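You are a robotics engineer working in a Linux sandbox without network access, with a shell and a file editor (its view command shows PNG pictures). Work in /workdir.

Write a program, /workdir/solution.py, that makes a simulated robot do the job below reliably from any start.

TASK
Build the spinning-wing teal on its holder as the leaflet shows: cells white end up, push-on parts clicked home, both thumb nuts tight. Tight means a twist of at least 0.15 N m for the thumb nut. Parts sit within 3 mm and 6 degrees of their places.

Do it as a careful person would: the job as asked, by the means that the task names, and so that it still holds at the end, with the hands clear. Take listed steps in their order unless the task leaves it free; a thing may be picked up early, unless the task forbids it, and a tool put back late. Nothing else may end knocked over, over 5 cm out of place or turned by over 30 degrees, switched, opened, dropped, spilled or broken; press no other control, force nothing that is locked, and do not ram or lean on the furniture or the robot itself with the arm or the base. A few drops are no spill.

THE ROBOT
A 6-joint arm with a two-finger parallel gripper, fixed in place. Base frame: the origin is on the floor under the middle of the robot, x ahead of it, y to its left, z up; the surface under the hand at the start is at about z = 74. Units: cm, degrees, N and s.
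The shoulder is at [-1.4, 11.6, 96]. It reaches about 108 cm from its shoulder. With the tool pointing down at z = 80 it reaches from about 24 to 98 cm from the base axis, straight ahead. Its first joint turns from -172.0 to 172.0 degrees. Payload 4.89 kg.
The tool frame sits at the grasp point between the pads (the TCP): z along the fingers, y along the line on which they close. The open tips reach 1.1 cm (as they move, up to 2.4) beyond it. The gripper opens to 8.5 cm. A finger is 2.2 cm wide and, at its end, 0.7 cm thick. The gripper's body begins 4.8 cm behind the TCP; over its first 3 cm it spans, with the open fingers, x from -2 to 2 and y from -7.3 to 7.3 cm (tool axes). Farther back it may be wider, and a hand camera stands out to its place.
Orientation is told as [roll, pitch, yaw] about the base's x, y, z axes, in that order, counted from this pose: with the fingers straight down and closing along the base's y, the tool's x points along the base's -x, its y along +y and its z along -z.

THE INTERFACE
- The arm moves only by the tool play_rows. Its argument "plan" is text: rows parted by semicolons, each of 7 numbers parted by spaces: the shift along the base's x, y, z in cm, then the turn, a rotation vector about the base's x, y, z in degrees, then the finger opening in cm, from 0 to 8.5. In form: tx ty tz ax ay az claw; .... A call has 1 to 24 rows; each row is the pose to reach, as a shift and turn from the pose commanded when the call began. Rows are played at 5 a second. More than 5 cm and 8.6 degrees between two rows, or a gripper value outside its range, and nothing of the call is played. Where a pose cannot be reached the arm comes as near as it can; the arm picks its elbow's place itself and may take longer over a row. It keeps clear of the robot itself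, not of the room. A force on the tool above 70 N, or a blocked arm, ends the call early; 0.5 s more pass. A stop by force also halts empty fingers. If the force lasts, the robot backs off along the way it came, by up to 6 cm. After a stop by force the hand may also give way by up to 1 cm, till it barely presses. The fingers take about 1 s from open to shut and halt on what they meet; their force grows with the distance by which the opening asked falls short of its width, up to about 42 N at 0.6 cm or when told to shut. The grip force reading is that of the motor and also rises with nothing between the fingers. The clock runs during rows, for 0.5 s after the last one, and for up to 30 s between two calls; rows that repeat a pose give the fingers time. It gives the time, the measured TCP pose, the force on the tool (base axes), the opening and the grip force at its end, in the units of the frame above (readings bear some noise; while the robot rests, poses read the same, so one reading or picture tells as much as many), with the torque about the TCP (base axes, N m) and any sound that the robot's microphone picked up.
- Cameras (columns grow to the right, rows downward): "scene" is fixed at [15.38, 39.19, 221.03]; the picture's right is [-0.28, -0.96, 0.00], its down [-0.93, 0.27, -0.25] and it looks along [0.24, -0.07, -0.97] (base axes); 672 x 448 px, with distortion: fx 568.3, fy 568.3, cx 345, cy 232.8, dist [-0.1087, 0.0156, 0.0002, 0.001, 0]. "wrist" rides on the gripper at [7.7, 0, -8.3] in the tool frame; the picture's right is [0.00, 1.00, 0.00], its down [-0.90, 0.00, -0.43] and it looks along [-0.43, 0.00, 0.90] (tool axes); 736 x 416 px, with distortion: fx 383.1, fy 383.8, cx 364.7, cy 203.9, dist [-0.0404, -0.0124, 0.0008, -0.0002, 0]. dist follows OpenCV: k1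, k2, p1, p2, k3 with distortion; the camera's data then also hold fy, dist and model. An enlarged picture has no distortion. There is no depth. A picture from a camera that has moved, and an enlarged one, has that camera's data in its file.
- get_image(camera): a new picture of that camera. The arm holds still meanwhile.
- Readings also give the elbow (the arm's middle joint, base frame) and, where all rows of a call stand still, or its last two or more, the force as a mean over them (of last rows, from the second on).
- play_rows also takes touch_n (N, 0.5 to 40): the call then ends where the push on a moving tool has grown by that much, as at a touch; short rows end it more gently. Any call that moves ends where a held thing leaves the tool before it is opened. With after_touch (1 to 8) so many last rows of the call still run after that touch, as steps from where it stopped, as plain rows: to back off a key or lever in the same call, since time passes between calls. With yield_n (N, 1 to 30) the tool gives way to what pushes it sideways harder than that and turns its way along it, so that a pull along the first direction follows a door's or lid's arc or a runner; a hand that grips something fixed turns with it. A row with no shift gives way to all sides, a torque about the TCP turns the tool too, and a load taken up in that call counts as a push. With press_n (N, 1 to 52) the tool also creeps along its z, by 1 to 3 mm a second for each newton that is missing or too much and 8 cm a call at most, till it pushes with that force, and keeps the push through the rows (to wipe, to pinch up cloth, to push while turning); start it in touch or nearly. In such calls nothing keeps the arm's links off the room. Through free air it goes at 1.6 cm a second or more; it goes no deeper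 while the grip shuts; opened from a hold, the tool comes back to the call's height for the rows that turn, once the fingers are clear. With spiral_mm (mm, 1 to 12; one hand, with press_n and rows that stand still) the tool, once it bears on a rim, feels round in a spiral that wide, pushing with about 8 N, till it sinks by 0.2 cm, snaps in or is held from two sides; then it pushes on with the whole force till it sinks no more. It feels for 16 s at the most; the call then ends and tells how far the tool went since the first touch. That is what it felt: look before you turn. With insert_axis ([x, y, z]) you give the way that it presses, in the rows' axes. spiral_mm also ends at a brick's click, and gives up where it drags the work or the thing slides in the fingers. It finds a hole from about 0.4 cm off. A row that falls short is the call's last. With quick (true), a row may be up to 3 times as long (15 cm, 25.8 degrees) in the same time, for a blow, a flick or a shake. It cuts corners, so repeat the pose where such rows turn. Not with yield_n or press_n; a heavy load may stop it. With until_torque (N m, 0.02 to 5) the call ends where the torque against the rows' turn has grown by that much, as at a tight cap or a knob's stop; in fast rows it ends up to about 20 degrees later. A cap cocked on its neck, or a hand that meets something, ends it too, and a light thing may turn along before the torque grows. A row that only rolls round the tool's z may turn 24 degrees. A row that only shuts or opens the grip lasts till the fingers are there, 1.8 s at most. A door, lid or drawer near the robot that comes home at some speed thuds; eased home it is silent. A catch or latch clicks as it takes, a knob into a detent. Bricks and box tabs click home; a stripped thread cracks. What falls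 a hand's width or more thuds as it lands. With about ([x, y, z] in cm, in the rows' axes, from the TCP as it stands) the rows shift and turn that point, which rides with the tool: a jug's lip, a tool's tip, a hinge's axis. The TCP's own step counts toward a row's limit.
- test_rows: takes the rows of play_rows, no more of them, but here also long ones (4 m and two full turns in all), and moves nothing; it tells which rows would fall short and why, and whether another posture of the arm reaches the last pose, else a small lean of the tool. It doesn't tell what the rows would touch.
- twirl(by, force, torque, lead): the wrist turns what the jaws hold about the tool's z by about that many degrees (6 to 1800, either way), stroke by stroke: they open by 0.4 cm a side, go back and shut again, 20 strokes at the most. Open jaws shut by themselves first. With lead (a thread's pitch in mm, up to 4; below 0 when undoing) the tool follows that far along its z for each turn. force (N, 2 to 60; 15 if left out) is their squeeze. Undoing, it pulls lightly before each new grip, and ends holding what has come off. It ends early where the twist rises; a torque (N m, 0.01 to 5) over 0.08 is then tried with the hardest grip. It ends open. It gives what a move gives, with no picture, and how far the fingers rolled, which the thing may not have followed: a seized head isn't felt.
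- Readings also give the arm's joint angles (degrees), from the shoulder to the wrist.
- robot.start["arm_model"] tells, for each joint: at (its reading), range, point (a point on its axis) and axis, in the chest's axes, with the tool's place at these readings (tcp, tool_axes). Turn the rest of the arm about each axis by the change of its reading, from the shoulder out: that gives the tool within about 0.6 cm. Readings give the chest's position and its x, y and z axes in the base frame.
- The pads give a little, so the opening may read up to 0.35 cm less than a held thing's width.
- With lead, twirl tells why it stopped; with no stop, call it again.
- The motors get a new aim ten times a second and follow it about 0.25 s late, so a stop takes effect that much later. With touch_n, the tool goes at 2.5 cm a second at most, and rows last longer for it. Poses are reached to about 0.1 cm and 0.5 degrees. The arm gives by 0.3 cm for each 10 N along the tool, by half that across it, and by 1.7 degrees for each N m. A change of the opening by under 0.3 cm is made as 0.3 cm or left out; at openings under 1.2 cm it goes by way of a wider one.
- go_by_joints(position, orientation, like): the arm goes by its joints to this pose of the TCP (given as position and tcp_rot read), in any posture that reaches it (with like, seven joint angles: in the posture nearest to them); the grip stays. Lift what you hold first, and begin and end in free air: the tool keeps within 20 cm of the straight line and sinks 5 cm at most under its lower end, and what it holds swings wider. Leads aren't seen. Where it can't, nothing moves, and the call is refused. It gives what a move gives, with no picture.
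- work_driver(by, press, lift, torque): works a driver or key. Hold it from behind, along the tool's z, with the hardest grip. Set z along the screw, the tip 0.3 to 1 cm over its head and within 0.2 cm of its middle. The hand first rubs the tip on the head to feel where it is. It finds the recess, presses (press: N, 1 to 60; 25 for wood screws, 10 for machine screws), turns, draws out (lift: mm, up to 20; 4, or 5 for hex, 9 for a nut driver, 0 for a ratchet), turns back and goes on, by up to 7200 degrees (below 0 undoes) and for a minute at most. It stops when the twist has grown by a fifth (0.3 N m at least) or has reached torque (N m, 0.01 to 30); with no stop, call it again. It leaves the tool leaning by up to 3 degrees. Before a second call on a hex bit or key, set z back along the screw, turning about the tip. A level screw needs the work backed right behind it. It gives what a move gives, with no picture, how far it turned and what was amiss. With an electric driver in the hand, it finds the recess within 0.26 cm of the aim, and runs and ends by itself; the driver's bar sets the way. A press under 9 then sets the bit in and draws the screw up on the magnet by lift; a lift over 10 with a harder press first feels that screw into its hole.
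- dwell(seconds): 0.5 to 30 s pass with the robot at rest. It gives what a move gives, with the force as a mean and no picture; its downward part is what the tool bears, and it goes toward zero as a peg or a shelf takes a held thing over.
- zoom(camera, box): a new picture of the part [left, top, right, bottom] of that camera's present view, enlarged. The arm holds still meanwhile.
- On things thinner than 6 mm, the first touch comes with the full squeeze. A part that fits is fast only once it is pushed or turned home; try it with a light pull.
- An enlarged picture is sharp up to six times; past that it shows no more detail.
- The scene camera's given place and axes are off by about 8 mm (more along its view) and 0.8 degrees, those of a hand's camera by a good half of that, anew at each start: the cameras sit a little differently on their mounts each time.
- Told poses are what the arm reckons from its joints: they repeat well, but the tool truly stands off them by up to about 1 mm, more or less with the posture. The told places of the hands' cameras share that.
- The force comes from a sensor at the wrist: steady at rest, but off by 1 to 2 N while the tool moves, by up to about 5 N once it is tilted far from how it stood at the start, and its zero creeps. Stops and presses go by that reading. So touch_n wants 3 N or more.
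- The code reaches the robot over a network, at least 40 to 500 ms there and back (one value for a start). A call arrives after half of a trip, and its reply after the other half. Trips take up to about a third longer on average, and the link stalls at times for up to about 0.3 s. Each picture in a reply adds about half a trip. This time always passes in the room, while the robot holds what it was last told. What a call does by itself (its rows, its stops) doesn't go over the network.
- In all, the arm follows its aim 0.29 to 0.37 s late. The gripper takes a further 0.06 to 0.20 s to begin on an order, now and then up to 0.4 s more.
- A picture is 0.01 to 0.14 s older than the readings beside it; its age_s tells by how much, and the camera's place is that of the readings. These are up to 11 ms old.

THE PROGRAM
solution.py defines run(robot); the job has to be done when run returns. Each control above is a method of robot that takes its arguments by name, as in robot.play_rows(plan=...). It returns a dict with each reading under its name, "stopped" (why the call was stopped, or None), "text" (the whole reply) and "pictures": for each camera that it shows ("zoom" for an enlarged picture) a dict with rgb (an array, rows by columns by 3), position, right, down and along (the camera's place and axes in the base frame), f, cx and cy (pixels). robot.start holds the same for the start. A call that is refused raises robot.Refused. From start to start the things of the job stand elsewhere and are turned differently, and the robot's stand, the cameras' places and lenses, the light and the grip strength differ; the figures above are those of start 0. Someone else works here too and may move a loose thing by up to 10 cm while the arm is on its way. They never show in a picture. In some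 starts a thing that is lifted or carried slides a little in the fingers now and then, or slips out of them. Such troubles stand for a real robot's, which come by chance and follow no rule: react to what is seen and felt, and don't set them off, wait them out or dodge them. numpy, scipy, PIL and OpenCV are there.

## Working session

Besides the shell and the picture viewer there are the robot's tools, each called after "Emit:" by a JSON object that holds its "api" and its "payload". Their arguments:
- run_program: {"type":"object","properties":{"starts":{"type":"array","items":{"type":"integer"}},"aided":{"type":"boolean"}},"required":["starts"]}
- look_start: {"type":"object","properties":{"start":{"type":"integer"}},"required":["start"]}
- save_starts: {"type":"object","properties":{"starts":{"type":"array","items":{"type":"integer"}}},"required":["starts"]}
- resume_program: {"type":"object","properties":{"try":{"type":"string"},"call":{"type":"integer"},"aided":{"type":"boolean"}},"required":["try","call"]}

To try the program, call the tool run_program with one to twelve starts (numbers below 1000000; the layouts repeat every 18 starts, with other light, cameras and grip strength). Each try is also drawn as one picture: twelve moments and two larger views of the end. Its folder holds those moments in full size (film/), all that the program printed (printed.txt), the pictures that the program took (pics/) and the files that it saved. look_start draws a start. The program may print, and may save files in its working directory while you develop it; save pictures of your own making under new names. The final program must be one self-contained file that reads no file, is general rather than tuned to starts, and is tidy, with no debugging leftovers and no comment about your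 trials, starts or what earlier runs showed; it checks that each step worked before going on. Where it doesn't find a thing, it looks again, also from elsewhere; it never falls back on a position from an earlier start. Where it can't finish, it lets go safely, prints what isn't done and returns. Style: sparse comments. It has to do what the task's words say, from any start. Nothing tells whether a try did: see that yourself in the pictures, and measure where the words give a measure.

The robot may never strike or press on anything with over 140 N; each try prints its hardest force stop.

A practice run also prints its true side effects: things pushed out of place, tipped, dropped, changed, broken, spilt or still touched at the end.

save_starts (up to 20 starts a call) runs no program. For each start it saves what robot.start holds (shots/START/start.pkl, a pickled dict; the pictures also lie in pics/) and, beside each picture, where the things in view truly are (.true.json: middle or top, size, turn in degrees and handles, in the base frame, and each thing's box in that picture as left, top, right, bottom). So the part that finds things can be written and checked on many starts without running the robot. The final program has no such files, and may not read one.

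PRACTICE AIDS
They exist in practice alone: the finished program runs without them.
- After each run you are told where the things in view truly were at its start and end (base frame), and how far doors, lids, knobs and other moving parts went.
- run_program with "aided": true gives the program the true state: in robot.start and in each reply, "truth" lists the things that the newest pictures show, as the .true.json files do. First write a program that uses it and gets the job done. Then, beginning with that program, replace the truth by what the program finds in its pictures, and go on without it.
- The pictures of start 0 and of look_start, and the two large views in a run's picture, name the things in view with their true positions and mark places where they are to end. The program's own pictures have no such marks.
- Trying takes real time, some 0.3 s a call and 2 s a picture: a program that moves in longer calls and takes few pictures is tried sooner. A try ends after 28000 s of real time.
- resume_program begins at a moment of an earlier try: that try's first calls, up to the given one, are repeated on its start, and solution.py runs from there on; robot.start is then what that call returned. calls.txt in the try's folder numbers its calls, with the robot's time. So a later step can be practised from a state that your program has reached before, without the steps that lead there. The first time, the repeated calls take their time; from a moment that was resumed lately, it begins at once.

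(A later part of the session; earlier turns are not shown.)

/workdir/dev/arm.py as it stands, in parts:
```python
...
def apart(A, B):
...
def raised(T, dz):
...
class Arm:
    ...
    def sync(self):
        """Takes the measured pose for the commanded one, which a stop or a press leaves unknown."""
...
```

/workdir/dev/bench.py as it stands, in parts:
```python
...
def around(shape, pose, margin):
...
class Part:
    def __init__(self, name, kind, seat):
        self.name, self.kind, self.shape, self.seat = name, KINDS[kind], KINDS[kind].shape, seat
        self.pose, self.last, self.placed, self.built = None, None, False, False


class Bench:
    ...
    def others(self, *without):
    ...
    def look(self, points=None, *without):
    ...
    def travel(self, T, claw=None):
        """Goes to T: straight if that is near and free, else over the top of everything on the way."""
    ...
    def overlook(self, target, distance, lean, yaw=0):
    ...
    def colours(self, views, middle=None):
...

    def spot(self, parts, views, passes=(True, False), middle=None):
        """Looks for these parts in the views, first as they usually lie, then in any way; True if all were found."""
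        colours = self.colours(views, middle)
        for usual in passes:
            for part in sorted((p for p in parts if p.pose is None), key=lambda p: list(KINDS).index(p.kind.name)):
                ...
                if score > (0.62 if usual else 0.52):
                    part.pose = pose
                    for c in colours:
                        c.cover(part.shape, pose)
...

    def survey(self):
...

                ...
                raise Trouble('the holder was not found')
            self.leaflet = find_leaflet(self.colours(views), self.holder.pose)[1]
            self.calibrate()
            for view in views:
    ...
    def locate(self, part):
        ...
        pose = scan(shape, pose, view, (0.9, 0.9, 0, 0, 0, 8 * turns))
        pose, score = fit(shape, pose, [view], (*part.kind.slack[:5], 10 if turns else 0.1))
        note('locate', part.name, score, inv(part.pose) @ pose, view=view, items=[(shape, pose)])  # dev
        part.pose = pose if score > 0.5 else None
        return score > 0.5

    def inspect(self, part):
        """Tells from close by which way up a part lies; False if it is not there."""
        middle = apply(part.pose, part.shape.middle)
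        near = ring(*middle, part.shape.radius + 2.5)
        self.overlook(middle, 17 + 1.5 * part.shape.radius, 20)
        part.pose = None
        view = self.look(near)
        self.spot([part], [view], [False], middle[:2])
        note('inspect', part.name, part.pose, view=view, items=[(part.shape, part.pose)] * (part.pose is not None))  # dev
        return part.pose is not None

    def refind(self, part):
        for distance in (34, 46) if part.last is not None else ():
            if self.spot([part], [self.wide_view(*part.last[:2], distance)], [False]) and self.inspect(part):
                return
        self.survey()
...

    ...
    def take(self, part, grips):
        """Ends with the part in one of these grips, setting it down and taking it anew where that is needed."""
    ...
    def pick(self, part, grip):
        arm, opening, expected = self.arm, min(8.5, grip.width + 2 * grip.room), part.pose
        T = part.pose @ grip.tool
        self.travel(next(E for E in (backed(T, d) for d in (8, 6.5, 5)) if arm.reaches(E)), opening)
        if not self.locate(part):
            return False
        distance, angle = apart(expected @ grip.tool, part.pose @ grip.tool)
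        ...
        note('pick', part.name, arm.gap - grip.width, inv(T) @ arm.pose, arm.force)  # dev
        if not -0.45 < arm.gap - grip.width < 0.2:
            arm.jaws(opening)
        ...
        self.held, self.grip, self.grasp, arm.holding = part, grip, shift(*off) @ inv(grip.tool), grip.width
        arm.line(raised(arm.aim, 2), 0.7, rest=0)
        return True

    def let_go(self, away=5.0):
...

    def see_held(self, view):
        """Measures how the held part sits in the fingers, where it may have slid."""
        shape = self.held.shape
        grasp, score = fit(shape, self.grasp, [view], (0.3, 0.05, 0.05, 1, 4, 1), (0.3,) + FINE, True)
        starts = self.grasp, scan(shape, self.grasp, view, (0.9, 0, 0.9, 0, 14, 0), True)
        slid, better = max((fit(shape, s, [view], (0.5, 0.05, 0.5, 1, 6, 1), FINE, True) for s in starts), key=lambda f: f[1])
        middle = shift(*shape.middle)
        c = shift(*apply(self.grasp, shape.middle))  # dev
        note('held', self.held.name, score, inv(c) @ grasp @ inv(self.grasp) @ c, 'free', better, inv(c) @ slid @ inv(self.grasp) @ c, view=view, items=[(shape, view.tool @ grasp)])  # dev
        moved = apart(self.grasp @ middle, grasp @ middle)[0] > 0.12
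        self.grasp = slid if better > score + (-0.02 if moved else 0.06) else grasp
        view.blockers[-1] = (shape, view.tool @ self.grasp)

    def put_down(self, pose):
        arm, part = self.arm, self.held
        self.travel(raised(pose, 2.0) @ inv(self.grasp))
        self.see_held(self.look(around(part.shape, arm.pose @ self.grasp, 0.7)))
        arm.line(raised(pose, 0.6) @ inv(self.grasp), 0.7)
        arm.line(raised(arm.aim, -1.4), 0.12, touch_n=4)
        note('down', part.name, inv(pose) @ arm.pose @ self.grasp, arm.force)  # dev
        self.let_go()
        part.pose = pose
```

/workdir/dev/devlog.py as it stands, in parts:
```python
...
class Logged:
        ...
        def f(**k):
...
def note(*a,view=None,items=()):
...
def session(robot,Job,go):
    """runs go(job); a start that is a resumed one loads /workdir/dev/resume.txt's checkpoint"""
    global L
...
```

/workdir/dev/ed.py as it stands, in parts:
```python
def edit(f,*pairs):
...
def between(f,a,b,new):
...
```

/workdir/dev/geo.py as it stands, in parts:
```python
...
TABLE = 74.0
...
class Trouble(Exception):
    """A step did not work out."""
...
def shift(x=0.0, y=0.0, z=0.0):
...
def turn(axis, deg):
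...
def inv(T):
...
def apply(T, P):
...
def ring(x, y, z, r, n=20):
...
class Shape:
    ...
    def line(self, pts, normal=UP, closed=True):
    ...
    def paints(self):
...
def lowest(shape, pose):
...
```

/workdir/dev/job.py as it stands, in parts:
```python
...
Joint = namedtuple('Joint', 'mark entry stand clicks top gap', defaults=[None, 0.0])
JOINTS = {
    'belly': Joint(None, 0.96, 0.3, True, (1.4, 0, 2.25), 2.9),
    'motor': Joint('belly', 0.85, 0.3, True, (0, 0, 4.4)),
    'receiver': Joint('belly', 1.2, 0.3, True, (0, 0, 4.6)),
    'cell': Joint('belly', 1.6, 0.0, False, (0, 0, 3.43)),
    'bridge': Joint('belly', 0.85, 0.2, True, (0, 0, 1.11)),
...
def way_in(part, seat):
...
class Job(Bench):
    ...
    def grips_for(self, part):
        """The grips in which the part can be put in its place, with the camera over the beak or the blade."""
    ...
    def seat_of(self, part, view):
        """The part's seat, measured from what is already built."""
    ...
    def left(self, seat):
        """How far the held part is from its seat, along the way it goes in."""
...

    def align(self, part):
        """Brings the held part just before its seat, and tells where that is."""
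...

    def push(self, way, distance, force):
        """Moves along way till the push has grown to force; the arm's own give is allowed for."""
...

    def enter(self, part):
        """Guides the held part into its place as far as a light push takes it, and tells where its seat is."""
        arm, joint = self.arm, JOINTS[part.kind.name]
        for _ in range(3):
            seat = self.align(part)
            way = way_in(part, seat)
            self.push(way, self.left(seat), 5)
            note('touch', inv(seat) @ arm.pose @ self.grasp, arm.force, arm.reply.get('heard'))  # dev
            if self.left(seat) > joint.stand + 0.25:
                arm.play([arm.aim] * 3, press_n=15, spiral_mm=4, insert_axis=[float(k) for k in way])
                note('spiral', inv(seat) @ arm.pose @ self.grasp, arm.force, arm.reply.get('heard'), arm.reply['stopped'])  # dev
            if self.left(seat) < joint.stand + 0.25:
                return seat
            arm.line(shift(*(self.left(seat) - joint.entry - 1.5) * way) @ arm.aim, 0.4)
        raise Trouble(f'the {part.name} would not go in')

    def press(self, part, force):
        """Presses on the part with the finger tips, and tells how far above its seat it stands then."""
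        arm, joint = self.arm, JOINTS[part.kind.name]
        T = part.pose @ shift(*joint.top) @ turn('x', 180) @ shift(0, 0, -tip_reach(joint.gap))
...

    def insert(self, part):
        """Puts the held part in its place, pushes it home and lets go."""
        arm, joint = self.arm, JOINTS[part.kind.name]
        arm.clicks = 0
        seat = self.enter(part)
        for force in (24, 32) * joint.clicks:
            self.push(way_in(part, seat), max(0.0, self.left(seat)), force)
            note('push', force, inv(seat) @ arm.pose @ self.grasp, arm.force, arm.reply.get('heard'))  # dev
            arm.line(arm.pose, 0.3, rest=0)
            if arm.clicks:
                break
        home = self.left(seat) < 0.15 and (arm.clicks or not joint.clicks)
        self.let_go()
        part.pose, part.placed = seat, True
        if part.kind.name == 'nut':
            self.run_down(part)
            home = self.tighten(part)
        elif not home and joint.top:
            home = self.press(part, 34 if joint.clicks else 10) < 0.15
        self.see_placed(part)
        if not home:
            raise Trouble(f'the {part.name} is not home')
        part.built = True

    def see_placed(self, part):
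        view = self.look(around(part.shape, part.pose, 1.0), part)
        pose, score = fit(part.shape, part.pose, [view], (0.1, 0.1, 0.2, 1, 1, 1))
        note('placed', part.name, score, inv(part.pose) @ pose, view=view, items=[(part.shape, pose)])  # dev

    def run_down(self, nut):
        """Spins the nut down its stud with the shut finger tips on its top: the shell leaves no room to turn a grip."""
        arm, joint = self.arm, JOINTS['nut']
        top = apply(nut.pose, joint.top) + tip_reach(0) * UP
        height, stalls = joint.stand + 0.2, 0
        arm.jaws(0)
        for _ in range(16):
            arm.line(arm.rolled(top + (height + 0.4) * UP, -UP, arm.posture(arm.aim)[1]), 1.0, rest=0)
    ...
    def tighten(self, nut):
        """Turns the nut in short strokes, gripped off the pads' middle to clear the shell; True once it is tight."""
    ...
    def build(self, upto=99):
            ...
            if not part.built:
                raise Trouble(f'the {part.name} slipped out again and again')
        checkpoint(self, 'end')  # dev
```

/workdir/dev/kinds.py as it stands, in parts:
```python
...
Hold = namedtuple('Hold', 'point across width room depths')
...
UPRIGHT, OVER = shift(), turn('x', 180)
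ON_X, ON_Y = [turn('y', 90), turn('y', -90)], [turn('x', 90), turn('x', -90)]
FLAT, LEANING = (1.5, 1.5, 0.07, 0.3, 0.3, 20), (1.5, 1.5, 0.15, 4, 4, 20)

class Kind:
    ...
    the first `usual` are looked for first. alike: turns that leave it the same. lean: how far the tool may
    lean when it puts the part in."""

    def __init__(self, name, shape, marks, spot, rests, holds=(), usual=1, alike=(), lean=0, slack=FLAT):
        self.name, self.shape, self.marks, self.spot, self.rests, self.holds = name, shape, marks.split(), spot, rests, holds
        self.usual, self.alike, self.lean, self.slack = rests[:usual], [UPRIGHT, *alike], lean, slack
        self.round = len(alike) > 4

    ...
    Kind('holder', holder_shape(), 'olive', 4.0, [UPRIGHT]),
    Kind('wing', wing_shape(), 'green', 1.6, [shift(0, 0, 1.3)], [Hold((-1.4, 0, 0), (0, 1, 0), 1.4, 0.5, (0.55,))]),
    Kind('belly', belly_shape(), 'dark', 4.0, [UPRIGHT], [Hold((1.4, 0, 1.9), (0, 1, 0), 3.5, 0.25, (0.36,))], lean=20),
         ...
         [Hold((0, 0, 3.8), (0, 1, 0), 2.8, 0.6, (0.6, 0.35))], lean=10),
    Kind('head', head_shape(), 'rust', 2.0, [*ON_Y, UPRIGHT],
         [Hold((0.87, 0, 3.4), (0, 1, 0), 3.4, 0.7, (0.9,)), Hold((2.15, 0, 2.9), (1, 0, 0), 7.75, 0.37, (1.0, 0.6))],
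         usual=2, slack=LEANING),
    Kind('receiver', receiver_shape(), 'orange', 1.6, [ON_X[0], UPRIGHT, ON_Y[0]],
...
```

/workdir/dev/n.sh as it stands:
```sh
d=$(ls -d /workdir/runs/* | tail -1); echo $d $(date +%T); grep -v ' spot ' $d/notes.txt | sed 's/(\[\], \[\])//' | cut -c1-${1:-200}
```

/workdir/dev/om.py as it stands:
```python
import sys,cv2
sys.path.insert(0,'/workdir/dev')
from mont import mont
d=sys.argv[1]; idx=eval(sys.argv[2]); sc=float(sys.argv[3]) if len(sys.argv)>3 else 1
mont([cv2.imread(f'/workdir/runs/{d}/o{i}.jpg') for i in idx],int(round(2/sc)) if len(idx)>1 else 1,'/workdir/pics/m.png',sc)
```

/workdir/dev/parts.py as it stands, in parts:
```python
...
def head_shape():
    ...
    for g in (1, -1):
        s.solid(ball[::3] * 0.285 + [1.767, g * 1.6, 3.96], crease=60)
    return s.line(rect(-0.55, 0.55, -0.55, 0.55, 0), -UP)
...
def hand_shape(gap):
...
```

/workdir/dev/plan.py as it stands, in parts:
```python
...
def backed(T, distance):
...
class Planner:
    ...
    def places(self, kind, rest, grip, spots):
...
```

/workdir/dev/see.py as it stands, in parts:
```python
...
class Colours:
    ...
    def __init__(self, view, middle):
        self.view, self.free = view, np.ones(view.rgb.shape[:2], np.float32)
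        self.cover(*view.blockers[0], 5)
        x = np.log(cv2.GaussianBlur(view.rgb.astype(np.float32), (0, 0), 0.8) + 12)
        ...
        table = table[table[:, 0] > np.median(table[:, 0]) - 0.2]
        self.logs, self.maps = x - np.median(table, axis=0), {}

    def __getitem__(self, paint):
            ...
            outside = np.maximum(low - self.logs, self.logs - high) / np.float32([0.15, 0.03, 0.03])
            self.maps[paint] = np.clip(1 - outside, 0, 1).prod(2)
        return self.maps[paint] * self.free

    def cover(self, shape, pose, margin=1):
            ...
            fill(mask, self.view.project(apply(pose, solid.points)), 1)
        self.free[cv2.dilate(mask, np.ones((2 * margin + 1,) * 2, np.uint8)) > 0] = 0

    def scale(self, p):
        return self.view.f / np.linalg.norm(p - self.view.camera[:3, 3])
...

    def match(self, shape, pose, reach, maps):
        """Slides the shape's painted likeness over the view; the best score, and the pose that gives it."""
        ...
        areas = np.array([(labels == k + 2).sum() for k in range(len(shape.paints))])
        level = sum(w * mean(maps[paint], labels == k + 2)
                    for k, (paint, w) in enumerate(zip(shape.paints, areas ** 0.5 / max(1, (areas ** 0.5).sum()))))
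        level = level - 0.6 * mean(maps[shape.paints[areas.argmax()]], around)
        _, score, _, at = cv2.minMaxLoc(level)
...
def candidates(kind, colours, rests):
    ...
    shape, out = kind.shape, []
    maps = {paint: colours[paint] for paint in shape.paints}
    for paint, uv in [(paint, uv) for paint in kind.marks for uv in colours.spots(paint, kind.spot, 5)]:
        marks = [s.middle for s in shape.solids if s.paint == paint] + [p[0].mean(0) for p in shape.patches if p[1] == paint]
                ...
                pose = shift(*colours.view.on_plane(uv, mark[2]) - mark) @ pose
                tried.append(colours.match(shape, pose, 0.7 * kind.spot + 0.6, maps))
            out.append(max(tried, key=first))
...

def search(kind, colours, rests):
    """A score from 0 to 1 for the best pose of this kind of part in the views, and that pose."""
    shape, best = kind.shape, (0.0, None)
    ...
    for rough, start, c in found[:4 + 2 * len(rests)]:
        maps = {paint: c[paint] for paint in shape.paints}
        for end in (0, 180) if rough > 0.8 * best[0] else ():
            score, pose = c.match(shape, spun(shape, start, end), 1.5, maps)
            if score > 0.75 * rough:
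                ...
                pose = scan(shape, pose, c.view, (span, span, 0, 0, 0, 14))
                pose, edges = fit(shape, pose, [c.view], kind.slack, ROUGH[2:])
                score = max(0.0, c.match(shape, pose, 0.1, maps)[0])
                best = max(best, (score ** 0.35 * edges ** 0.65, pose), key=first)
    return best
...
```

View /workdir/pics/m.png

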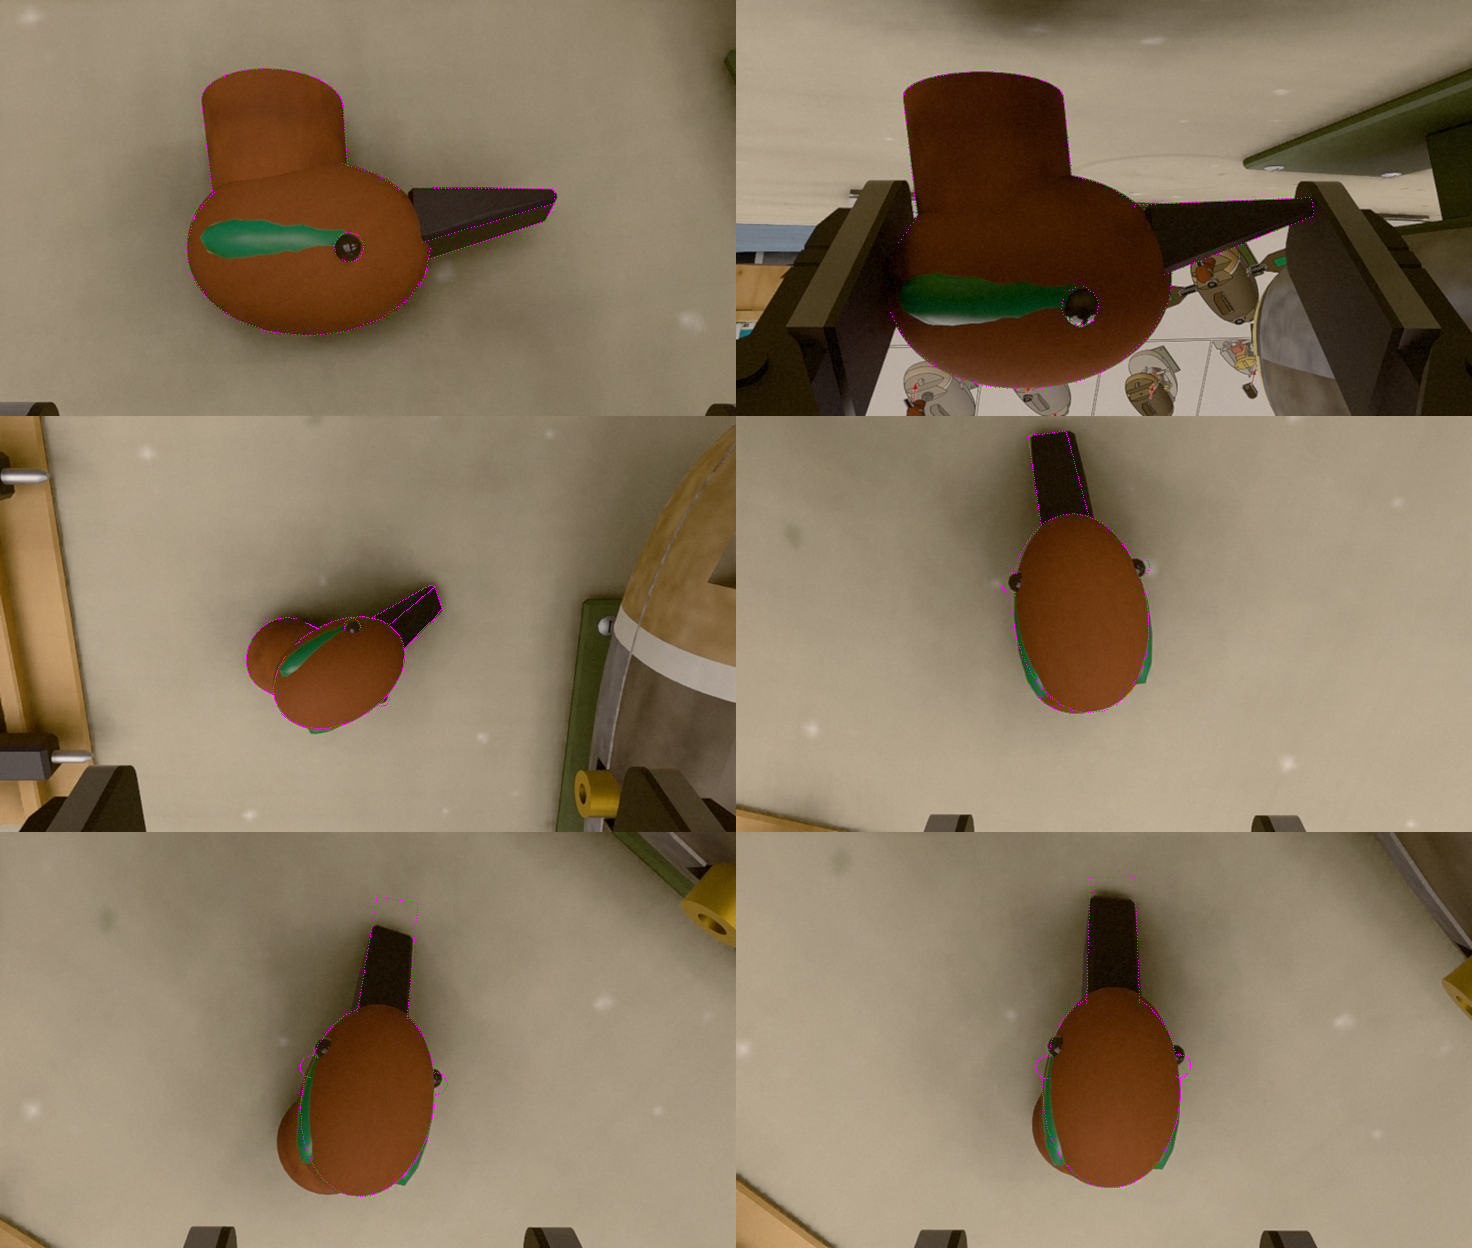

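```bash
cd /workdir; python3 - <<'E'
import sys; sys.path.insert(0,'/workdir/dev')
from ed import *
edit('parts.py','ball[::3] * 0.285 + [1.767, g * 1.6, 3.96]','ball[::3] * 0.28 + [1.767, g * 1.43, 3.96]')
edit('kinds.py','''    lean when it puts the part in."""''','''    lean when it puts the part in. slack and play: how far off it may be on the table and in the fingers."""''',
'lean=0, slack=FLAT):','lean=0, slack=FLAT, play=SNUG):',
'        self.round = len(alike) > 4','        self.round, self.play = len(alike) > 4, np.array(play)',
"FLAT, LEANING = (1.5, 1.5, 0.07, 0.3, 0.3, 20), (1.5, 1.5, 0.15, 4, 4, 20)","""ON_BEAK = [turn('x', roll) @ turn('y', 26) for roll in (10, -10)]
FLAT, LEANING = (1.5, 1.5, 0.07, 0.3, 0.3, 20), (1.5, 1.5, 0.15, 4, 4, 20)
SNUG, LOOSE = (0.3, 0.05, 0.05, 1, 4, 1), (0.3, 0.15, 0.15, 4, 5, 4)""",
"[shift(0, 0, 1.3)], [Hold((-1.4, 0, 0), (0, 1, 0), 1.4, 0.5, (0.55,))])","[shift(0, 0, 1.17), turn('y', -2.2)],\n         [Hold((-1.4, 0, 0), (0, 1, 0), 1.6, 0.5, (0.55,))])",
"[*ON_Y, UPRIGHT],\n","[*ON_Y, UPRIGHT, *ON_BEAK],\n","3.4, 0.7, (0.9,)","3.35, 0.7, (0.9,)","usual=2, slack=LEANING)","usual=2, slack=LEANING, play=LOOSE)")
edit('see.py','''def search(kind, colours, rests):
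    """A score from 0 to 1 for the best pose of this kind of part in the views, and that pose."""''','''def search(kind, colours, rests, together=False):
    """A score from 0 to 1 for the best pose of this kind of part in one view or all together, and that pose."""''',
'''                pose, edges = fit(shape, pose, [c.view], kind.slack, ROUGH[2:])
                score = max(0.0, c.match(shape, pose, 0.1, maps)[0])
''','''                judges = colours if together else [c]
                pose, edges = fit(shape, pose, [j.view for j in judges], kind.slack, ROUGH[2 - together:])
                score = max(0.0, np.mean([j.match(shape, pose, 0.1)[0] for j in judges]))
''','''        maps = {paint: c[paint] for paint in shape.paints}
        for end''','        for end',"spun(shape, start, end), 1.5, maps)","spun(shape, start, end), 1.5)",
"    maps = {paint: colours[paint] for paint in shape.paints}\n","","0.7 * kind.spot + 0.6, maps)","0.7 * kind.spot + 0.6)",
"def match(self, shape, pose, reach, maps):","def match(self, shape, pose, reach):","mean(maps[paint], labels","mean(self[paint], labels","mean(maps[shape.paints[areas.argmax()]], around)","mean(self[shape.paints[areas.argmax()]], around)",
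'''            self.maps[paint] = np.clip(1 - outside, 0, 1).prod(2)
        return self.maps[paint] * self.free
''','''            self.maps[paint] = np.clip(1 - outside, 0, 1).prod(2) * self.free
        return self.maps[paint]
''','''        self.view, self.free = view, np.ones(view.rgb.shape[:2], np.float32)
''','''        self.view, self.free, self.maps = view, np.ones(view.rgb.shape[:2], np.float32), {}
''','self.logs, self.maps = x - np.median(table, axis=0), {}','self.logs = x - np.median(table, axis=0)',
'''np.ones((2 * margin + 1,) * 2, np.uint8)) > 0] = 0
''','''np.ones((2 * margin + 1,) * 2, np.uint8)) > 0] = 0
        self.maps = {paint: shows * self.free for paint, shows in self.maps.items()}
''')
edit('bench.py','self.pose, self.last, self.placed, self.built = None, None, False, False','self.pose, self.last, self.inspected, self.built = None, None, False, False',
'def spot(self, parts, views, passes=(True, False), middle=None):','def spot(self, parts, views, passes=(True, False)):','self.colours(views, middle)\n        for usual','self.colours(views)\n        for usual',
'                    part.pose = pose\n','                    part.pose, part.inspected = pose, False\n',
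'''        pose, score = fit(shape, pose, [view], (*part.kind.slack[:5], 10 if turns else 0.1))''','''        slack = FLAT if part.inspected else part.kind.slack
        pose, score = fit(shape, pose, [view], (*slack[:5], 10 if turns else 0.1))''',
'''        part.pose = pose if score > 0.5 else None
        return score > 0.5''','''        part.pose = pose if score > 0.45 else None
        return part.pose is not None''')
between('bench.py','    def inspect(','    def refind(','''    def inspect(self, part):
        """Tells from close by and from two sides how a part lies; False if it is not there."""
        middle, views = apply(part.pose, part.shape.middle), []
        for yaw in (0, 80 * np.sign(middle[1] - self.holder.pose[1, 3])):
            self.overlook(middle, 18 + 1.5 * part.shape.radius, 28, yaw)
            views.append(self.look(ring(*middle, part.shape.radius + 3), part))
        part.pose = None
        score, pose = search(part.kind, self.colours(views, middle[:2]), part.kind.rests, True)
        for view in views:  # dev
            note('inspect', part.name, score, pose, view=view, items=[(part.shape, pose)] * (pose is not None))  # dev
        if score > 0.5:
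            part.pose, part.inspected = pose, True
        return part.pose is not None

''')
edit('bench.py','''        T = part.pose @ grip.tool
        arm.line(backed(T, 4), 1.5, rest=0)
        if not arm.line(T, 0.5, touch_n=6):''','''        T = part.pose @ grip.tool
        low = raised(T, max(0.0, TABLE + 0.18 - lowest(hand_shape(round(grip.width, 1)), T)))
        arm.line(backed(low, 4), 1.5, rest=0)
        if not arm.line(low, 0.5, touch_n=6):''','-0.45 < arm.gap - grip.width < 0.2','-0.45 < arm.gap - grip.width < 0.25',
'''        arm.line(raised(arm.aim, 2), 0.7, rest=0)
''','''        part.inspected = False
        arm.line(raised(arm.aim, 2), 0.7, rest=0)
''')
between('bench.py','    def see_held(',None,'''    def see_held(self, view):
        """Measures how the held part sits in the fingers; False if it has slid far or does not look right."""
        shape, play, middle = self.held.shape, self.held.kind.play, shift(*self.held.shape.middle)
        grasp, score = fit(shape, self.grasp, [view], play, (0.3,) + FINE, True)
        starts = self.grasp, scan(shape, self.grasp, view, (0.9, 0, 0.9, 0, 20, 0), True)
        free = np.maximum(play, (0.5, 0, 0.5, 2, 6, 2))
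        slid, better = max((fit(shape, s, [view], free, (0.3,) + FINE, True) for s in starts), key=lambda f: f[1])
        c = shift(*apply(self.grasp, shape.middle))  # dev
        note('held', self.held.name, score, inv(c) @ grasp @ inv(self.grasp) @ c, 'free', better, inv(c) @ slid @ inv(self.grasp) @ c, view=view, items=[(shape, view.tool @ (slid if better > score + 0.06 else grasp))])  # dev
        if better > score + (-0.02 if apart(self.grasp @ middle, grasp @ middle)[0] > 0.12 else 0.06):
            grasp, score = slid, better
        if score > 0.5:
            self.grasp = grasp
            view.blockers[-1] = (shape, view.tool @ grasp)
        distance, angle = apart(self.grasp @ middle, inv(self.grip.tool) @ middle)
        return score > 0.5 and distance < 0.6 and angle < 10

    def put_down(self, pose):
        arm, part = self.arm, self.held
        self.travel(raised(pose, 2.0) @ inv(self.grasp))
        self.see_held(self.look(around(part.shape, arm.pose @ self.grasp, 0.7)))
        arm.line(raised(pose, 0.6) @ inv(self.grasp), 0.7)
        arm.line(raised(arm.aim, -1.4), 0.12, touch_n=4)
        note('down', part.name, inv(pose) @ arm.pose @ self.grasp, arm.force)  # dev
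        self.let_go()
        part.last = apply(part.pose, part.shape.middle)
        self.inspect(part)
''')
between('job.py','    def align(','    def push(','''    def aside(self, seat):
        """How far the held part is off the line on which it goes in."""
        off = seat[:3, 3] - (self.arm.pose @ self.grasp)[:3, 3]
        return np.linalg.norm(np.cross(off, way_in(self.held, seat)))

    def align(self, part):
        """Brings the held part just before its seat, and tells where that is; None if it needs a new grip."""
        arm, entry = self.arm, JOINTS[part.kind.name].entry

        def before(distance):
            return shift(*-distance * way_in(part, seat)) @ seat @ inv(self.grasp)

        seat = self.duck @ part.seat
        self.travel(before(entry + 1.5))
        arm.sync()
        view = self.look(np.vstack([around(part.shape, arm.pose @ self.grasp, 0.7), around(part.shape, seat, 2.0)]))
        if not self.see_held(view):
            return None
        seat = self.seat_of(part, view)
        arm.line(before(entry + 0.5), 0.5)
        return seat

''')
between('job.py','    def enter(','    def press(','''    def enter(self, part):
        """Guides the held part in as far as a light push takes it, and tells where its seat is; None if it won't go."""
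        arm, joint = self.arm, JOINTS[part.kind.name]
        for _ in range(2):
            seat = self.align(part)
            if seat is None:
                break
            way, start = way_in(part, seat), arm.aim
            self.push(way, self.left(seat), 5)
            note('touch', inv(seat) @ arm.pose @ self.grasp, arm.force, arm.reply.get('heard'))  # dev
            if self.left(seat) > joint.stand + 0.25:
                arm.play([arm.aim] * 3, press_n=15, spiral_mm=4, insert_axis=[float(k) for k in way])
                note('spiral', inv(seat) @ arm.pose @ self.grasp, arm.force, arm.reply.get('heard'), arm.reply['stopped'])  # dev
            if self.left(seat) < joint.stand + 0.25 and self.aside(seat) < 0.55:
                return seat
            arm.line(shift(*((start - arm.aim)[:3, 3] @ way - 1) * way) @ arm.aim, 0.4)
        return None

''')
between('job.py','    def insert(','    def run_down(','''    def insert(self, part):
        """Puts the held part in its place, pushes it home and lets go, or else sets it down for a new try."""
        arm, joint = self.arm, JOINTS[part.kind.name]
        arm.clicks = 0
        seat = self.enter(part)
        if seat is None:
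            return self.set_aside()
        for force in (24, 32) * joint.clicks:
            self.push(way_in(part, seat), max(0.0, self.left(seat)), force)
            note('push', force, inv(seat) @ arm.pose @ self.grasp, arm.force, arm.reply.get('heard'))  # dev
            arm.line(arm.pose, 0.3, rest=0)
            if arm.clicks:
                break
        home = self.left(seat) < 0.15 and (arm.clicks or not joint.clicks)
        self.let_go()
        part.pose, part.last = seat, seat[:3, 3]
        if not self.is_there(part):
            part.pose = None
            return
        if part.kind.name == 'nut':
            self.run_down(part)
            home = self.tighten(part)
        elif not home and joint.top:
            home = abs(self.press(part, 34 if joint.clicks else 10)) < 0.15
        if not home:
            raise Trouble(f'the {part.name} is not home')
        part.built = True

    def is_there(self, part):
        pose = raised(part.pose, JOINTS['nut'].stand * (part.kind.name == 'nut'))
        view = self.look(around(part.shape, pose, 1.0), part)
        seen, score = fit(part.shape, pose, [view], (0.1, 0.1, 0.2, 1, 1, 1), (0.3,) + FINE)
        note('placed', part.name, score, inv(pose) @ seen, view=view, items=[(part.shape, seen)])  # dev
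        return score > 0.3

''')
edit('bench.py','    def put_down(','''    def set_aside(self):
        """Sets the held part down on the bare table, the way up that it is."""
        kind, pose = self.held.kind, self.arm.pose @ self.grasp
        pose, rest = max(((pose @ S, r) for S in kind.alike for r in kind.rests if not r[2, 3]), key=lambda t: t[0][2, :3] @ t[1][2, :3])
        grip = self.grip._replace(tool=inv(pose) @ self.arm.pose)
        new = next(Planner(self.arm, self.others()).places(kind, resting(kind.shape, rest), grip, self.spots(pose[:3, 3])), None)
        if new is None:
            raise Trouble(f'there is no room to set the {self.held.name} down')
        self.grip, self.grasp = grip, inv(grip.tool)
        self.put_down(new)

    def put_down(''')
edit('job.py','slipped out again and again','could not be put in its place')
E
cat > solution.py <<'E'
import sys; sys.path.insert(0,'/workdir/dev')
from job import *
import devlog
def go(j):
    j.parts[8].built=j.parts[9].built=True
    j.build()
def run(robot): devlog.session(robot,Job,go)
E
python3 -c "import solution"
```

```text
(no output)
```

Emit:
{"api": "resume_program", "payload": {"try": "015_start0", "call": 194}}

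```text
start 0: the program ran to its end; ended at 610 s after 65 calls; force stops 0; side effects: none; picture: runs/025_start0/film.png
truly, at the start (base frame, cm): battery cell middle [47.8, 23.0, 75.6], turned -154.0 degrees; battery cell middle [43.1, 47.4, 75.6], turned -53.0 degrees; teal tail middle [74.8, 35.1, 74.4], turned -8.0 degrees; back shell middle [73.6, 50.7, 77.2], turned 172.0 degrees; belly shell middle [55.8, 34.7, 78.5], turned -178.0 degrees; wing motor middle [74.5, 23.7, 76.2], turned -14.0 degrees; battery bridge middle [71.2, 62.7, 74.5], turned -67.0 degrees; remote receiver middle [69.7, 2.3, 74.6], turned -139.0 degrees; thumb nut middle [47.7, 58.5, 74.7], turned 144.0 degrees; thumb nut middle [44.7, 64.1, 74.7], turned -7.0 degrees; teal head middle [56.7, 4.8, 75.7], turned 74.0 degrees; decoy wing middle [49.3, -14.0, 76.0], turned 0.0 degrees; decoy wing middle [60.3, -14.0, 76.0], turned 0.0 degrees
truly, at the end (base frame, cm): teal tail middle [72.1, 18.9, 81.5], turned 180.0 degrees; back shell middle [59.9, 19.0, 85.2], turned -180.0 degrees; belly shell middle [59.6, 19.0, 82.5], turned 180.0 degrees; thumb nut middle [47.7, 58.5, 74.7], turned 144.0 degrees; thumb nut middle [44.7, 64.1, 74.7], turned -7.0 degrees; teal head middle [47.0, 19.0, 86.4], turned 180.0 degrees; decoy wing middle [58.2, 5.0, 82.1], turned 0.0 degrees; decoy wing middle [58.2, 33.1, 82.1], turned 180.0 degrees; leaflet middle [92.7, 18.1, 87.3], turned -92.0 degrees
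```

```bash
cd /workdir; sh dev/n.sh 150; grep spot runs/025*/notes.txt
```

```text
/workdir/runs/025_start0 19:46:34
194 == CP head
196 locate head 0.91 <0.05 -0.17 -0.13|-0.6 0.0 1.3> #1
199 pick head 0.01 <0.09 0.04 -0.11|0.1 -0.1 0.2> [-1.00 0.60 4.50]
202 held head 0.91 <0.03 -0.09 0.02|-0.5 -0.8 -0.3> free 0.91 <0.03 -0.09 0.03|-0.4 -0.7 -0.3> #2
204 down head <0.01 -0.07 -0.01|-0.1 0.0 -0.1> [-2.30 -1.80 0.10]
210 inspect head 0.90 <57.47 2.60 74.06|-0.5 -0.1 104.6> #3
210 inspect head 0.90 <57.47 2.60 74.06|-0.5 -0.1 104.6> #4
212 locate head 0.62 <-0.00 0.03 0.02|0.0 -0.0 -0.3> #5
215 pick head -0.02 <-0.06 0.04 -0.04|-0.0 0.2 0.1> [-1.40 -0.30 -0.10]
216 == CP head held
218 held head 0.56 <0.08 0.05 -0.02|0.7 2.3 -0.5> free 0.60 <0.12 0.06 -0.13|-0.6 4.4 -0.8> #6
218 mark 0.76 <-0.00 -0.01 -0.00|-0.0 -0.0 -0.0> #7
220 touch <0.05 0.06 1.31|-0.2 -0.4 -0.0> [-2.20 0.00 -0.50] None
221 spiral <0.07 -0.00 0.40|-0.2 0.0 -0.1> [-0.90 0.10 0.80] None stopped in row 3: it sank and bears again, or is held from two sides; the commanded 
222 push 24 <0.02 -0.04 0.03|-0.3 0.0 -0.1> [-1.20 0.40 0.70] snap
226 placed head 0.58 <-0.01 -0.01 0.07|-0.1 -0.1 -0.7> #8
226 == CP right wing
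228 locate right wing 0.90 <0.05 0.03 -0.04|0.0 0.0 0.1> #9
231 pick right wing 0.00 <0.08 -0.05 0.01|-0.1 -0.3 -0.3> [-0.90 0.40 -0.30]
232 == CP right wing held
235 held right wing 0.83 <0.02 0.00 0.04|0.1 0.6 0.1> free 0.83 <0.01 0.00 0.06|0.1 0.5 0.1> #10
235 mark 0.91 <0.04 0.02 0.01|-0.0 0.0 0.0> #11
237 touch <-1.48 -0.02 0.06|0.3 -0.1 -0.1> [-1.80 1.50 -1.20] None
238 spiral <0.14 0.01 0.13|0.3 2.0 -0.2> [-1.30 3.60 -2.20] snap, pop stopped in row 3: it sank and bears again, or is held from two sides; the comman
239 push 24 <0.17 -0.00 0.30|0.5 3.4 -0.1> [-1.30 2.20 -0.40] None
243 placed right wing 0.94 <0.06 -0.08 -0.08|0.2 -0.2 -0.0> #12
243 == CP left wing
246 locate left wing 0.89 <0.03 0.08 -0.05|-0.0 0.0 0.1> #13
249 pick left wing 0.00 <-0.05 0.05 0.06|0.1 -0.1 -0.0> [-1.20 0.00 -0.50]
250 == CP left wing held
252 held left wing 0.85 <-0.03 -0.02 0.04|-0.2 0.4 -0.1> free 0.83 <-0.03 -0.02 0.06|-0.3 0.2 -0.2> #14
252 mark 0.73 <0.06 -0.14 0.02|0.0 0.0 -0.0> #15
254 touch <-0.10 -0.01 0.02|0.1 0.5 0.1> [-1.90 -1.40 -1.30] snap
255 push 24 <-0.06 -0.01 0.09|0.1 1.1 0.1> [-2.10 -2.50 0.00] None
259 placed left wing 0.89 <-0.08 -0.02 -0.01|0.5 -0.1 -0.1> #16
259 == CP end
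```

```bash
cd /workdir; grep -E '^(237|238|239|254|255) ' runs/025_start0/log.txt | cut -c1-460; cat > solution.py <<'E'
import sys; sys.path.insert(0,'/workdir/dev')
from job import *
import devlog
def go(j):
    a=j.arm; part=j.parts[11]
    j.take(part,j.grips_for(part)); seat=j.align(part); way=way_in(part,seat)
    def rd(t): note(t,inv(seat)@a.pose@j.grasp,a.force,a.torque*100,a.reply.get('heard'),str(a.reply['stopped'])[:20])
    j.push(way,j.left(seat)-0.6,4); rd('in')
    if j.left(seat)>1:
        a.play([a.aim]*3,press_n=5,spiral_mm=4,insert_axis=[float(k) for k in way]); rd('spiral')
    for k in range(16):
        a.line(shift(*0.1*way)@a.aim,rest=2); rd(k)
        if 'pop' in str(a.reply.get('heard')) or abs(a.force[1])>26: break
    a.line(a.pose); a.sync(); rd('relax')
    for k in range(3):
        a.line(shift(*-0.1*way)@a.aim,rest=2); rd('pull')
    a.line(shift(*0.3*way)@a.aim,rest=2); rd('back')
    j.let_go(); part.pose=seat
    j.press(j.parts[7],30)
    JOINTS['motor']=Joint(None,0.5,0,True,(0,5.85,3.3)); j.press(j.parts[1],22)
def run(robot): devlog.session(robot,Job,go)
E
python3 -c "import solution"
```

```text
237 play_rows plan=11 rows last -0.02 -2.29 0.06 -0.16 -0.27 -0.09 0.8 touch_n=5 -> stopped=stopped in row 5: the force on the tool changed by as much as was asked; the commanded pose now lies on the row's line, as far along as the tool got time_s=561.0 position=[58.15, 28.19, 84.04] tcp_rot=[0.4, -0.8, -90.0] contact_=[-1.8, 1.5, -1.2] ft_torqu=[-0.05, -0.22, 0.0] finger_g=1.6 grip_for=27.1 stopped =the force on the tool changed by as much as was asked; t
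238 play_rows plan=3 rows last 0 0 0 0 -0 -0 0.8 press_n=15 spiral_mm=4 insert_axis=[1.4673282997420457e-05, -0.9999984491988003, 0.0017610748674162097] -> stopped=stopped in row 3: it sank and bears again, or is held from two sides; the commanded pose is now the measured one time_s=565.5 position=[58.18, 26.5, 84.17] tcp_rot=[0.4, 1.3, -90.1] contact_=[-1.3, 3.6, -2.2] mean for=[-1.14, 6.88, -0.53] ft_torqu=[0.05, -0.23, -0.03] finger_g=1.6 grip_for=27.1 
239 play_rows plan=10 rows last 0 -1.06 0 0 -0 0 0.8 touch_n=24 -> stopped=stopped in row 10: the force on the tool changed by as much as was asked; the commanded pose now lies on the row's line, as far along as the tool got time_s=568.2 position=[58.16, 26.42, 84.37] tcp_rot=[0.6, 2.7, -90.0] contact_=[-1.3, 2.2, -0.4] ft_torqu=[-0.07, -0.16, -0.05] finger_g=1.6 grip_for=27.3 stopped =the force on the tool changed by as much as was asked; the commanded po
254 play_rows plan=11 rows last -0.04 2.3 0 -0.04 0.09 0.22 0.8 touch_n=5 -> stopped=stopped in row 11: the force on the tool changed by as much as was asked; the commanded pose now lies on the row's line, as far along as the tool got time_s=600.8 position=[58.15, 11.54, 83.98] tcp_rot=[-0.1, 0.3, 89.9] contact_=[-1.9, -1.4, -1.3] ft_torqu=[-0.11, -0.32, -0.02] finger_g=1.6 grip_for=28.6 heard=snap stopped =the force on the tool changed by as much as was a
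255 play_rows plan=11 rows last 0 1.16 -0 0 -0 0 0.8 touch_n=24 -> stopped=stopped in row 10: the force on the tool changed by as much as was asked; the commanded pose now lies on the row's line, as far along as the tool got time_s=603.5 position=[58.15, 11.6, 84.07] tcp_rot=[-0.1, 0.9, 89.9] contact_=[-2.1, -2.5, 0.0] ft_torqu=[0.01, -0.29, 0.04] finger_g=1.6 grip_for=28.9 stopped =the force on the tool changed by as much as was asked; the commanded pose 
```

Emit:
{"api": "resume_program", "payload": {"try": "015_start0", "call": 194}}

```text
start 0: the program ran to its end; ended at 556 s after 40 calls; force stops 0; side effects: none; picture: runs/026_start0/film.png
truly, at the start (base frame, cm): battery cell middle [47.8, 23.0, 75.6], turned -154.0 degrees; battery cell middle [43.1, 47.4, 75.6], turned -53.0 degrees; teal tail middle [74.8, 35.1, 74.4], turned -8.0 degrees; back shell middle [73.6, 50.7, 77.2], turned 172.0 degrees; belly shell middle [55.8, 34.7, 78.5], turned -178.0 degrees; wing motor middle [74.5, 23.7, 76.2], turned -14.0 degrees; battery bridge middle [71.2, 62.7, 74.5], turned -67.0 degrees; remote receiver middle [69.7, 2.3, 74.6], turned -139.0 degrees; thumb nut middle [47.7, 58.5, 74.7], turned 144.0 degrees; thumb nut middle [44.7, 64.1, 74.7], turned -7.0 degrees; teal head middle [56.7, 4.8, 75.7], turned 74.0 degrees; decoy wing middle [49.3, -14.0, 76.0], turned 0.0 degrees; decoy wing middle [60.3, -14.0, 76.0], turned 0.0 degrees
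truly, at the end (base frame, cm): teal tail middle [72.1, 18.9, 81.5], turned 180.0 degrees; back shell middle [59.8, 19.1, 85.2], turned 180.0 degrees; belly shell middle [59.6, 19.0, 82.5], turned 180.0 degrees; thumb nut middle [47.7, 58.5, 74.7], turned 144.0 degrees; thumb nut middle [44.7, 64.1, 74.7], turned -7.0 degrees; teal head middle [56.7, 4.8, 75.7], turned 74.0 degrees; decoy wing middle [49.3, -14.0, 76.0], turned 0.0 degrees; decoy wing middle [58.2, 33.1, 82.0], turned 180.0 degrees; leaflet middle [92.7, 18.1, 87.3], turned -92.0 degrees
```

```bash
cd /workdir; sh dev/n.sh 150; grep -n heard runs/026*/log.txt | cut -c1-100
```

```text
/workdir/runs/026_start0 19:50:42
196 locate right wing 0.91 <0.06 0.05 -0.05|-0.0 0.0 0.1> #1
199 pick right wing 0.00 <-0.05 -0.06 0.05|-0.0 -0.2 -0.2> [-1.80 0.00 -0.10]
203 held right wing 0.83 <0.01 0.01 0.05|0.1 0.5 0.1> free 0.83 <0.01 0.01 0.06|0.1 0.4 0.1> #2
203 mark 0.91 <0.05 0.01 0.01|-0.0 0.0 0.0> #3
205 in <-1.46 -0.04 0.08|-0.1 0.1 -0.1> [-1.20 1.10 -0.90] [-2.00 -19.00 0.00] None stopped in row 5: th
206 spiral <0.04 0.01 -0.15|-0.1 0.4 -0.1> [-0.80 1.80 -0.80] [-9.00 -17.00 0.00] snap stopped in row 3: it
207 0 <0.04 -0.00 -0.15|-0.1 0.4 -0.1> [-0.30 4.20 -0.60] [-15.00 -20.00 -2.00] None None
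208 1 <0.04 0.01 -0.15|-0.1 0.5 -0.1> [-1.40 7.70 -0.60] [-13.00 -15.00 -3.00] None None
209 2 <0.04 0.01 -0.14|-0.1 0.5 -0.1> [-0.70 10.20 -1.00] [-10.00 -18.00 -3.00] None None
210 3 <0.04 0.00 -0.14|0.0 0.6 -0.1> [0.40 13.60 -1.30] [-15.00 -18.00 -4.00] None None
211 4 <0.05 0.00 -0.15|0.0 0.7 -0.1> [1.60 16.10 -1.40] [-8.00 -20.00 -3.00] None None
212 5 <0.05 0.00 -0.15|0.0 0.9 -0.1> [0.00 19.50 -1.60] [-2.00 -21.00 -5.00] None None
213 6 <0.06 0.01 -0.16|0.0 1.1 -0.0> [0.70 21.80 -1.70] [10.00 -23.00 -5.00] None None
214 7 <0.06 0.01 -0.16|0.1 1.3 -0.0> [1.80 24.60 -2.40] [20.00 -24.00 -5.00] None None
215 8 <0.06 0.01 -0.15|0.1 1.4 -0.0> [2.00 25.00 -2.70] [15.00 -22.00 -5.00] None None
216 9 <0.08 0.01 -0.15|0.0 1.6 -0.0> [0.30 27.80 -2.30] [32.00 -21.00 -6.00] None None
217 relax <0.15 0.01 -0.16|0.0 1.6 -0.0> [-0.50 0.80 -0.20] [-7.00 -8.00 -1.00] pop None
218 pull <0.07 0.03 -0.13|0.0 1.5 -0.0> [-0.90 -0.30 -0.60] [-11.00 -10.00 -2.00] None None
219 pull <0.04 0.02 -0.14|0.1 1.4 -0.0> [0.40 -2.60 -1.00] [-20.00 -21.00 3.00] None None
220 pull <0.03 0.01 -0.18|0.1 1.2 -0.1> [0.10 -5.70 -1.10] [-32.00 -20.00 0.00] None None
221 back <0.11 -0.01 -0.12|0.0 1.7 -0.0> [-1.00 0.30 -1.60] [-1.00 -14.00 -1.00] None None
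228 press <-0.09 0.02 -0.18|-0.1 0.1 0.1> [-1.70 0.10 2.00] None
233 press <-0.09 -0.49 0.10|0.7 -0.6 -0.0> [-1.00 -0.80 0.50] None
17:206 play_rows plan=3 rows last 0 0 0 0 0 -0 0.8 press_n=5 spiral_mm=4 insert_axis=[0.000250223032
39:217 play_rows plan=2 rows last -0.01 0.92 0.03 1.2 -0.1 0.1 0.8 -> time_s=512.8 position=[58.17, 
49:222 play_rows plan=3 rows last 0 0 0 -0 -0 0 2.6 -> time_s=520.6 position=[58.16, 26.43, 83.84] t
```

```bash
cd /workdir; grep -E '^(216|217|221|222|223) ' runs/026_start0/log.txt | sed 's/.*->//' | cut -c1-330; python3 dev/om.py 026_start0 "[2,3]"; python3 - <<'E'
import cv2
a=cv2.imread('/workdir/pics/m.png'); b=cv2.imread('/workdir/runs/025_start0/o12.jpg'); c=cv2.imread('/workdir/runs/025_start0/o15.jpg')
import numpy as np
cv2.imwrite('/workdir/pics/m.png',np.vstack([a,np.hstack([b,c])]))
E
```

```text
 time_s=511.4 position=[58.17, 26.46, 83.82] tcp_rot=[0.1, 1.0, -89.9] contact_=[0.3, 27.8, -2.3] mean for=[0.34, 27.82, -2.34] ft_torqu=[0.32, -0.21, -0.06] finger_g=1.6 grip_for=26.6
 time_s=512.8 position=[58.17, 26.39, 83.81] tcp_rot=[0.1, 1.0, -89.9] contact_=[-0.5, 0.8, -0.2] ft_torqu=[-0.07, -0.08, -0.01] finger_g=1.6 grip_for=26.7 heard=pop
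 time_s=518.8 position=[58.15, 26.43, 83.85] tcp_rot=[0.1, 1.1, -89.9] contact_=[-1.0, 0.3, -1.6] mean for=[-0.88, 0.13, -1.34] ft_torqu=[-0.01, -0.14, -0.01] finger_g=1.6 grip_for=27.0
 time_s=520.6 position=[58.16, 26.43, 83.84] tcp_rot=[0.1, 1.0, -89.9] contact_=[-1.0, 0.1, -0.5] mean for=[-0.92, 0.17, -0.53] ft_torqu=[-0.03, -0.15, -0.01] finger_g=2.59 grip_for=0.1 heard=snap
 time_s=522.9 position=[58.14, 26.34, 88.89] tcp_rot=[0.1, 1.0, -89.9] contact_=[-1.0, 0.6, -1.0] ft_torqu=[-0.12, -0.15, -0.02] finger_g=2.59 grip_for=0.1
```

View /workdir/pics/m.png

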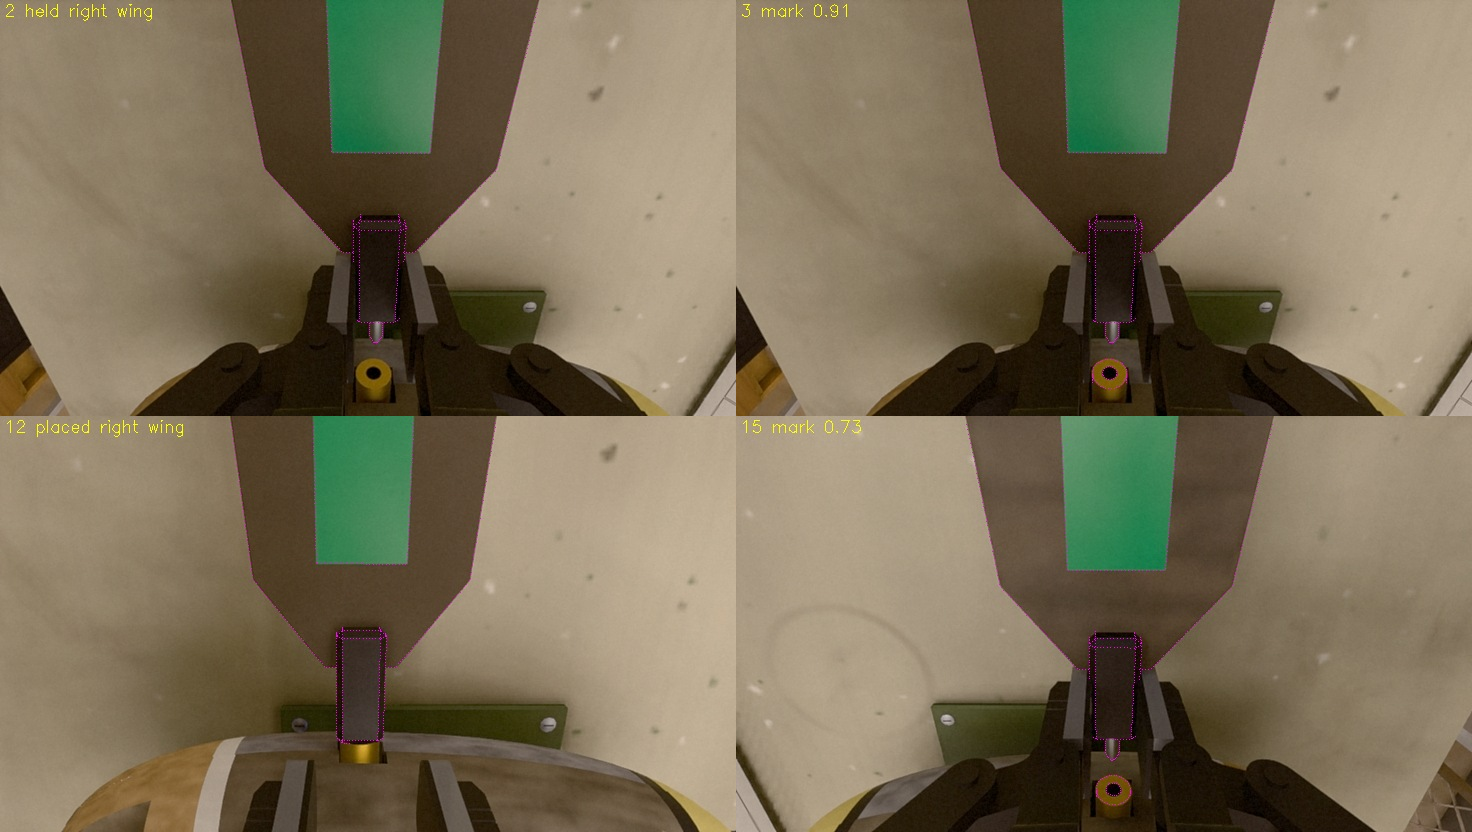

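```bash
cd /workdir; grep -E 'heard' runs/025_start0/log.txt | grep -oE '^[0-9]+|heard=[a-z, ]+' | tr '\n' ' '
cat > solution.py <<'E'
import sys; sys.path.insert(0,'/workdir/dev')
from job import *
import devlog
def go(j):
    a=j.arm; part=j.parts[11]; m=j.parts[1]
    for tgt,p,views in ((apply(part.pose,(-2,0,0)),part,((0,55),(-60,55),(-100,50),(90,10),(60,50))),
                        (apply(m.pose,(0,-5.5,2.6)),m,((-90,55),(-45,55),(-120,45),(0,20))),(apply(m.pose,(0,5.5,2.6)),m,((90,55),(45,55),(0,20)))):
        for yaw,lean in views:
            j.overlook(tgt,22,lean,yaw); v=j.look(ring(*tgt,5),p); note('v',p.name,view=v,items=[(p.shape,p.pose)])
def run(robot): devlog.session(robot,Job,go)
E
```

```text
222 heard=snap stopped  238 heard=snap, pop stopped  254 heard=snap stopped  
```

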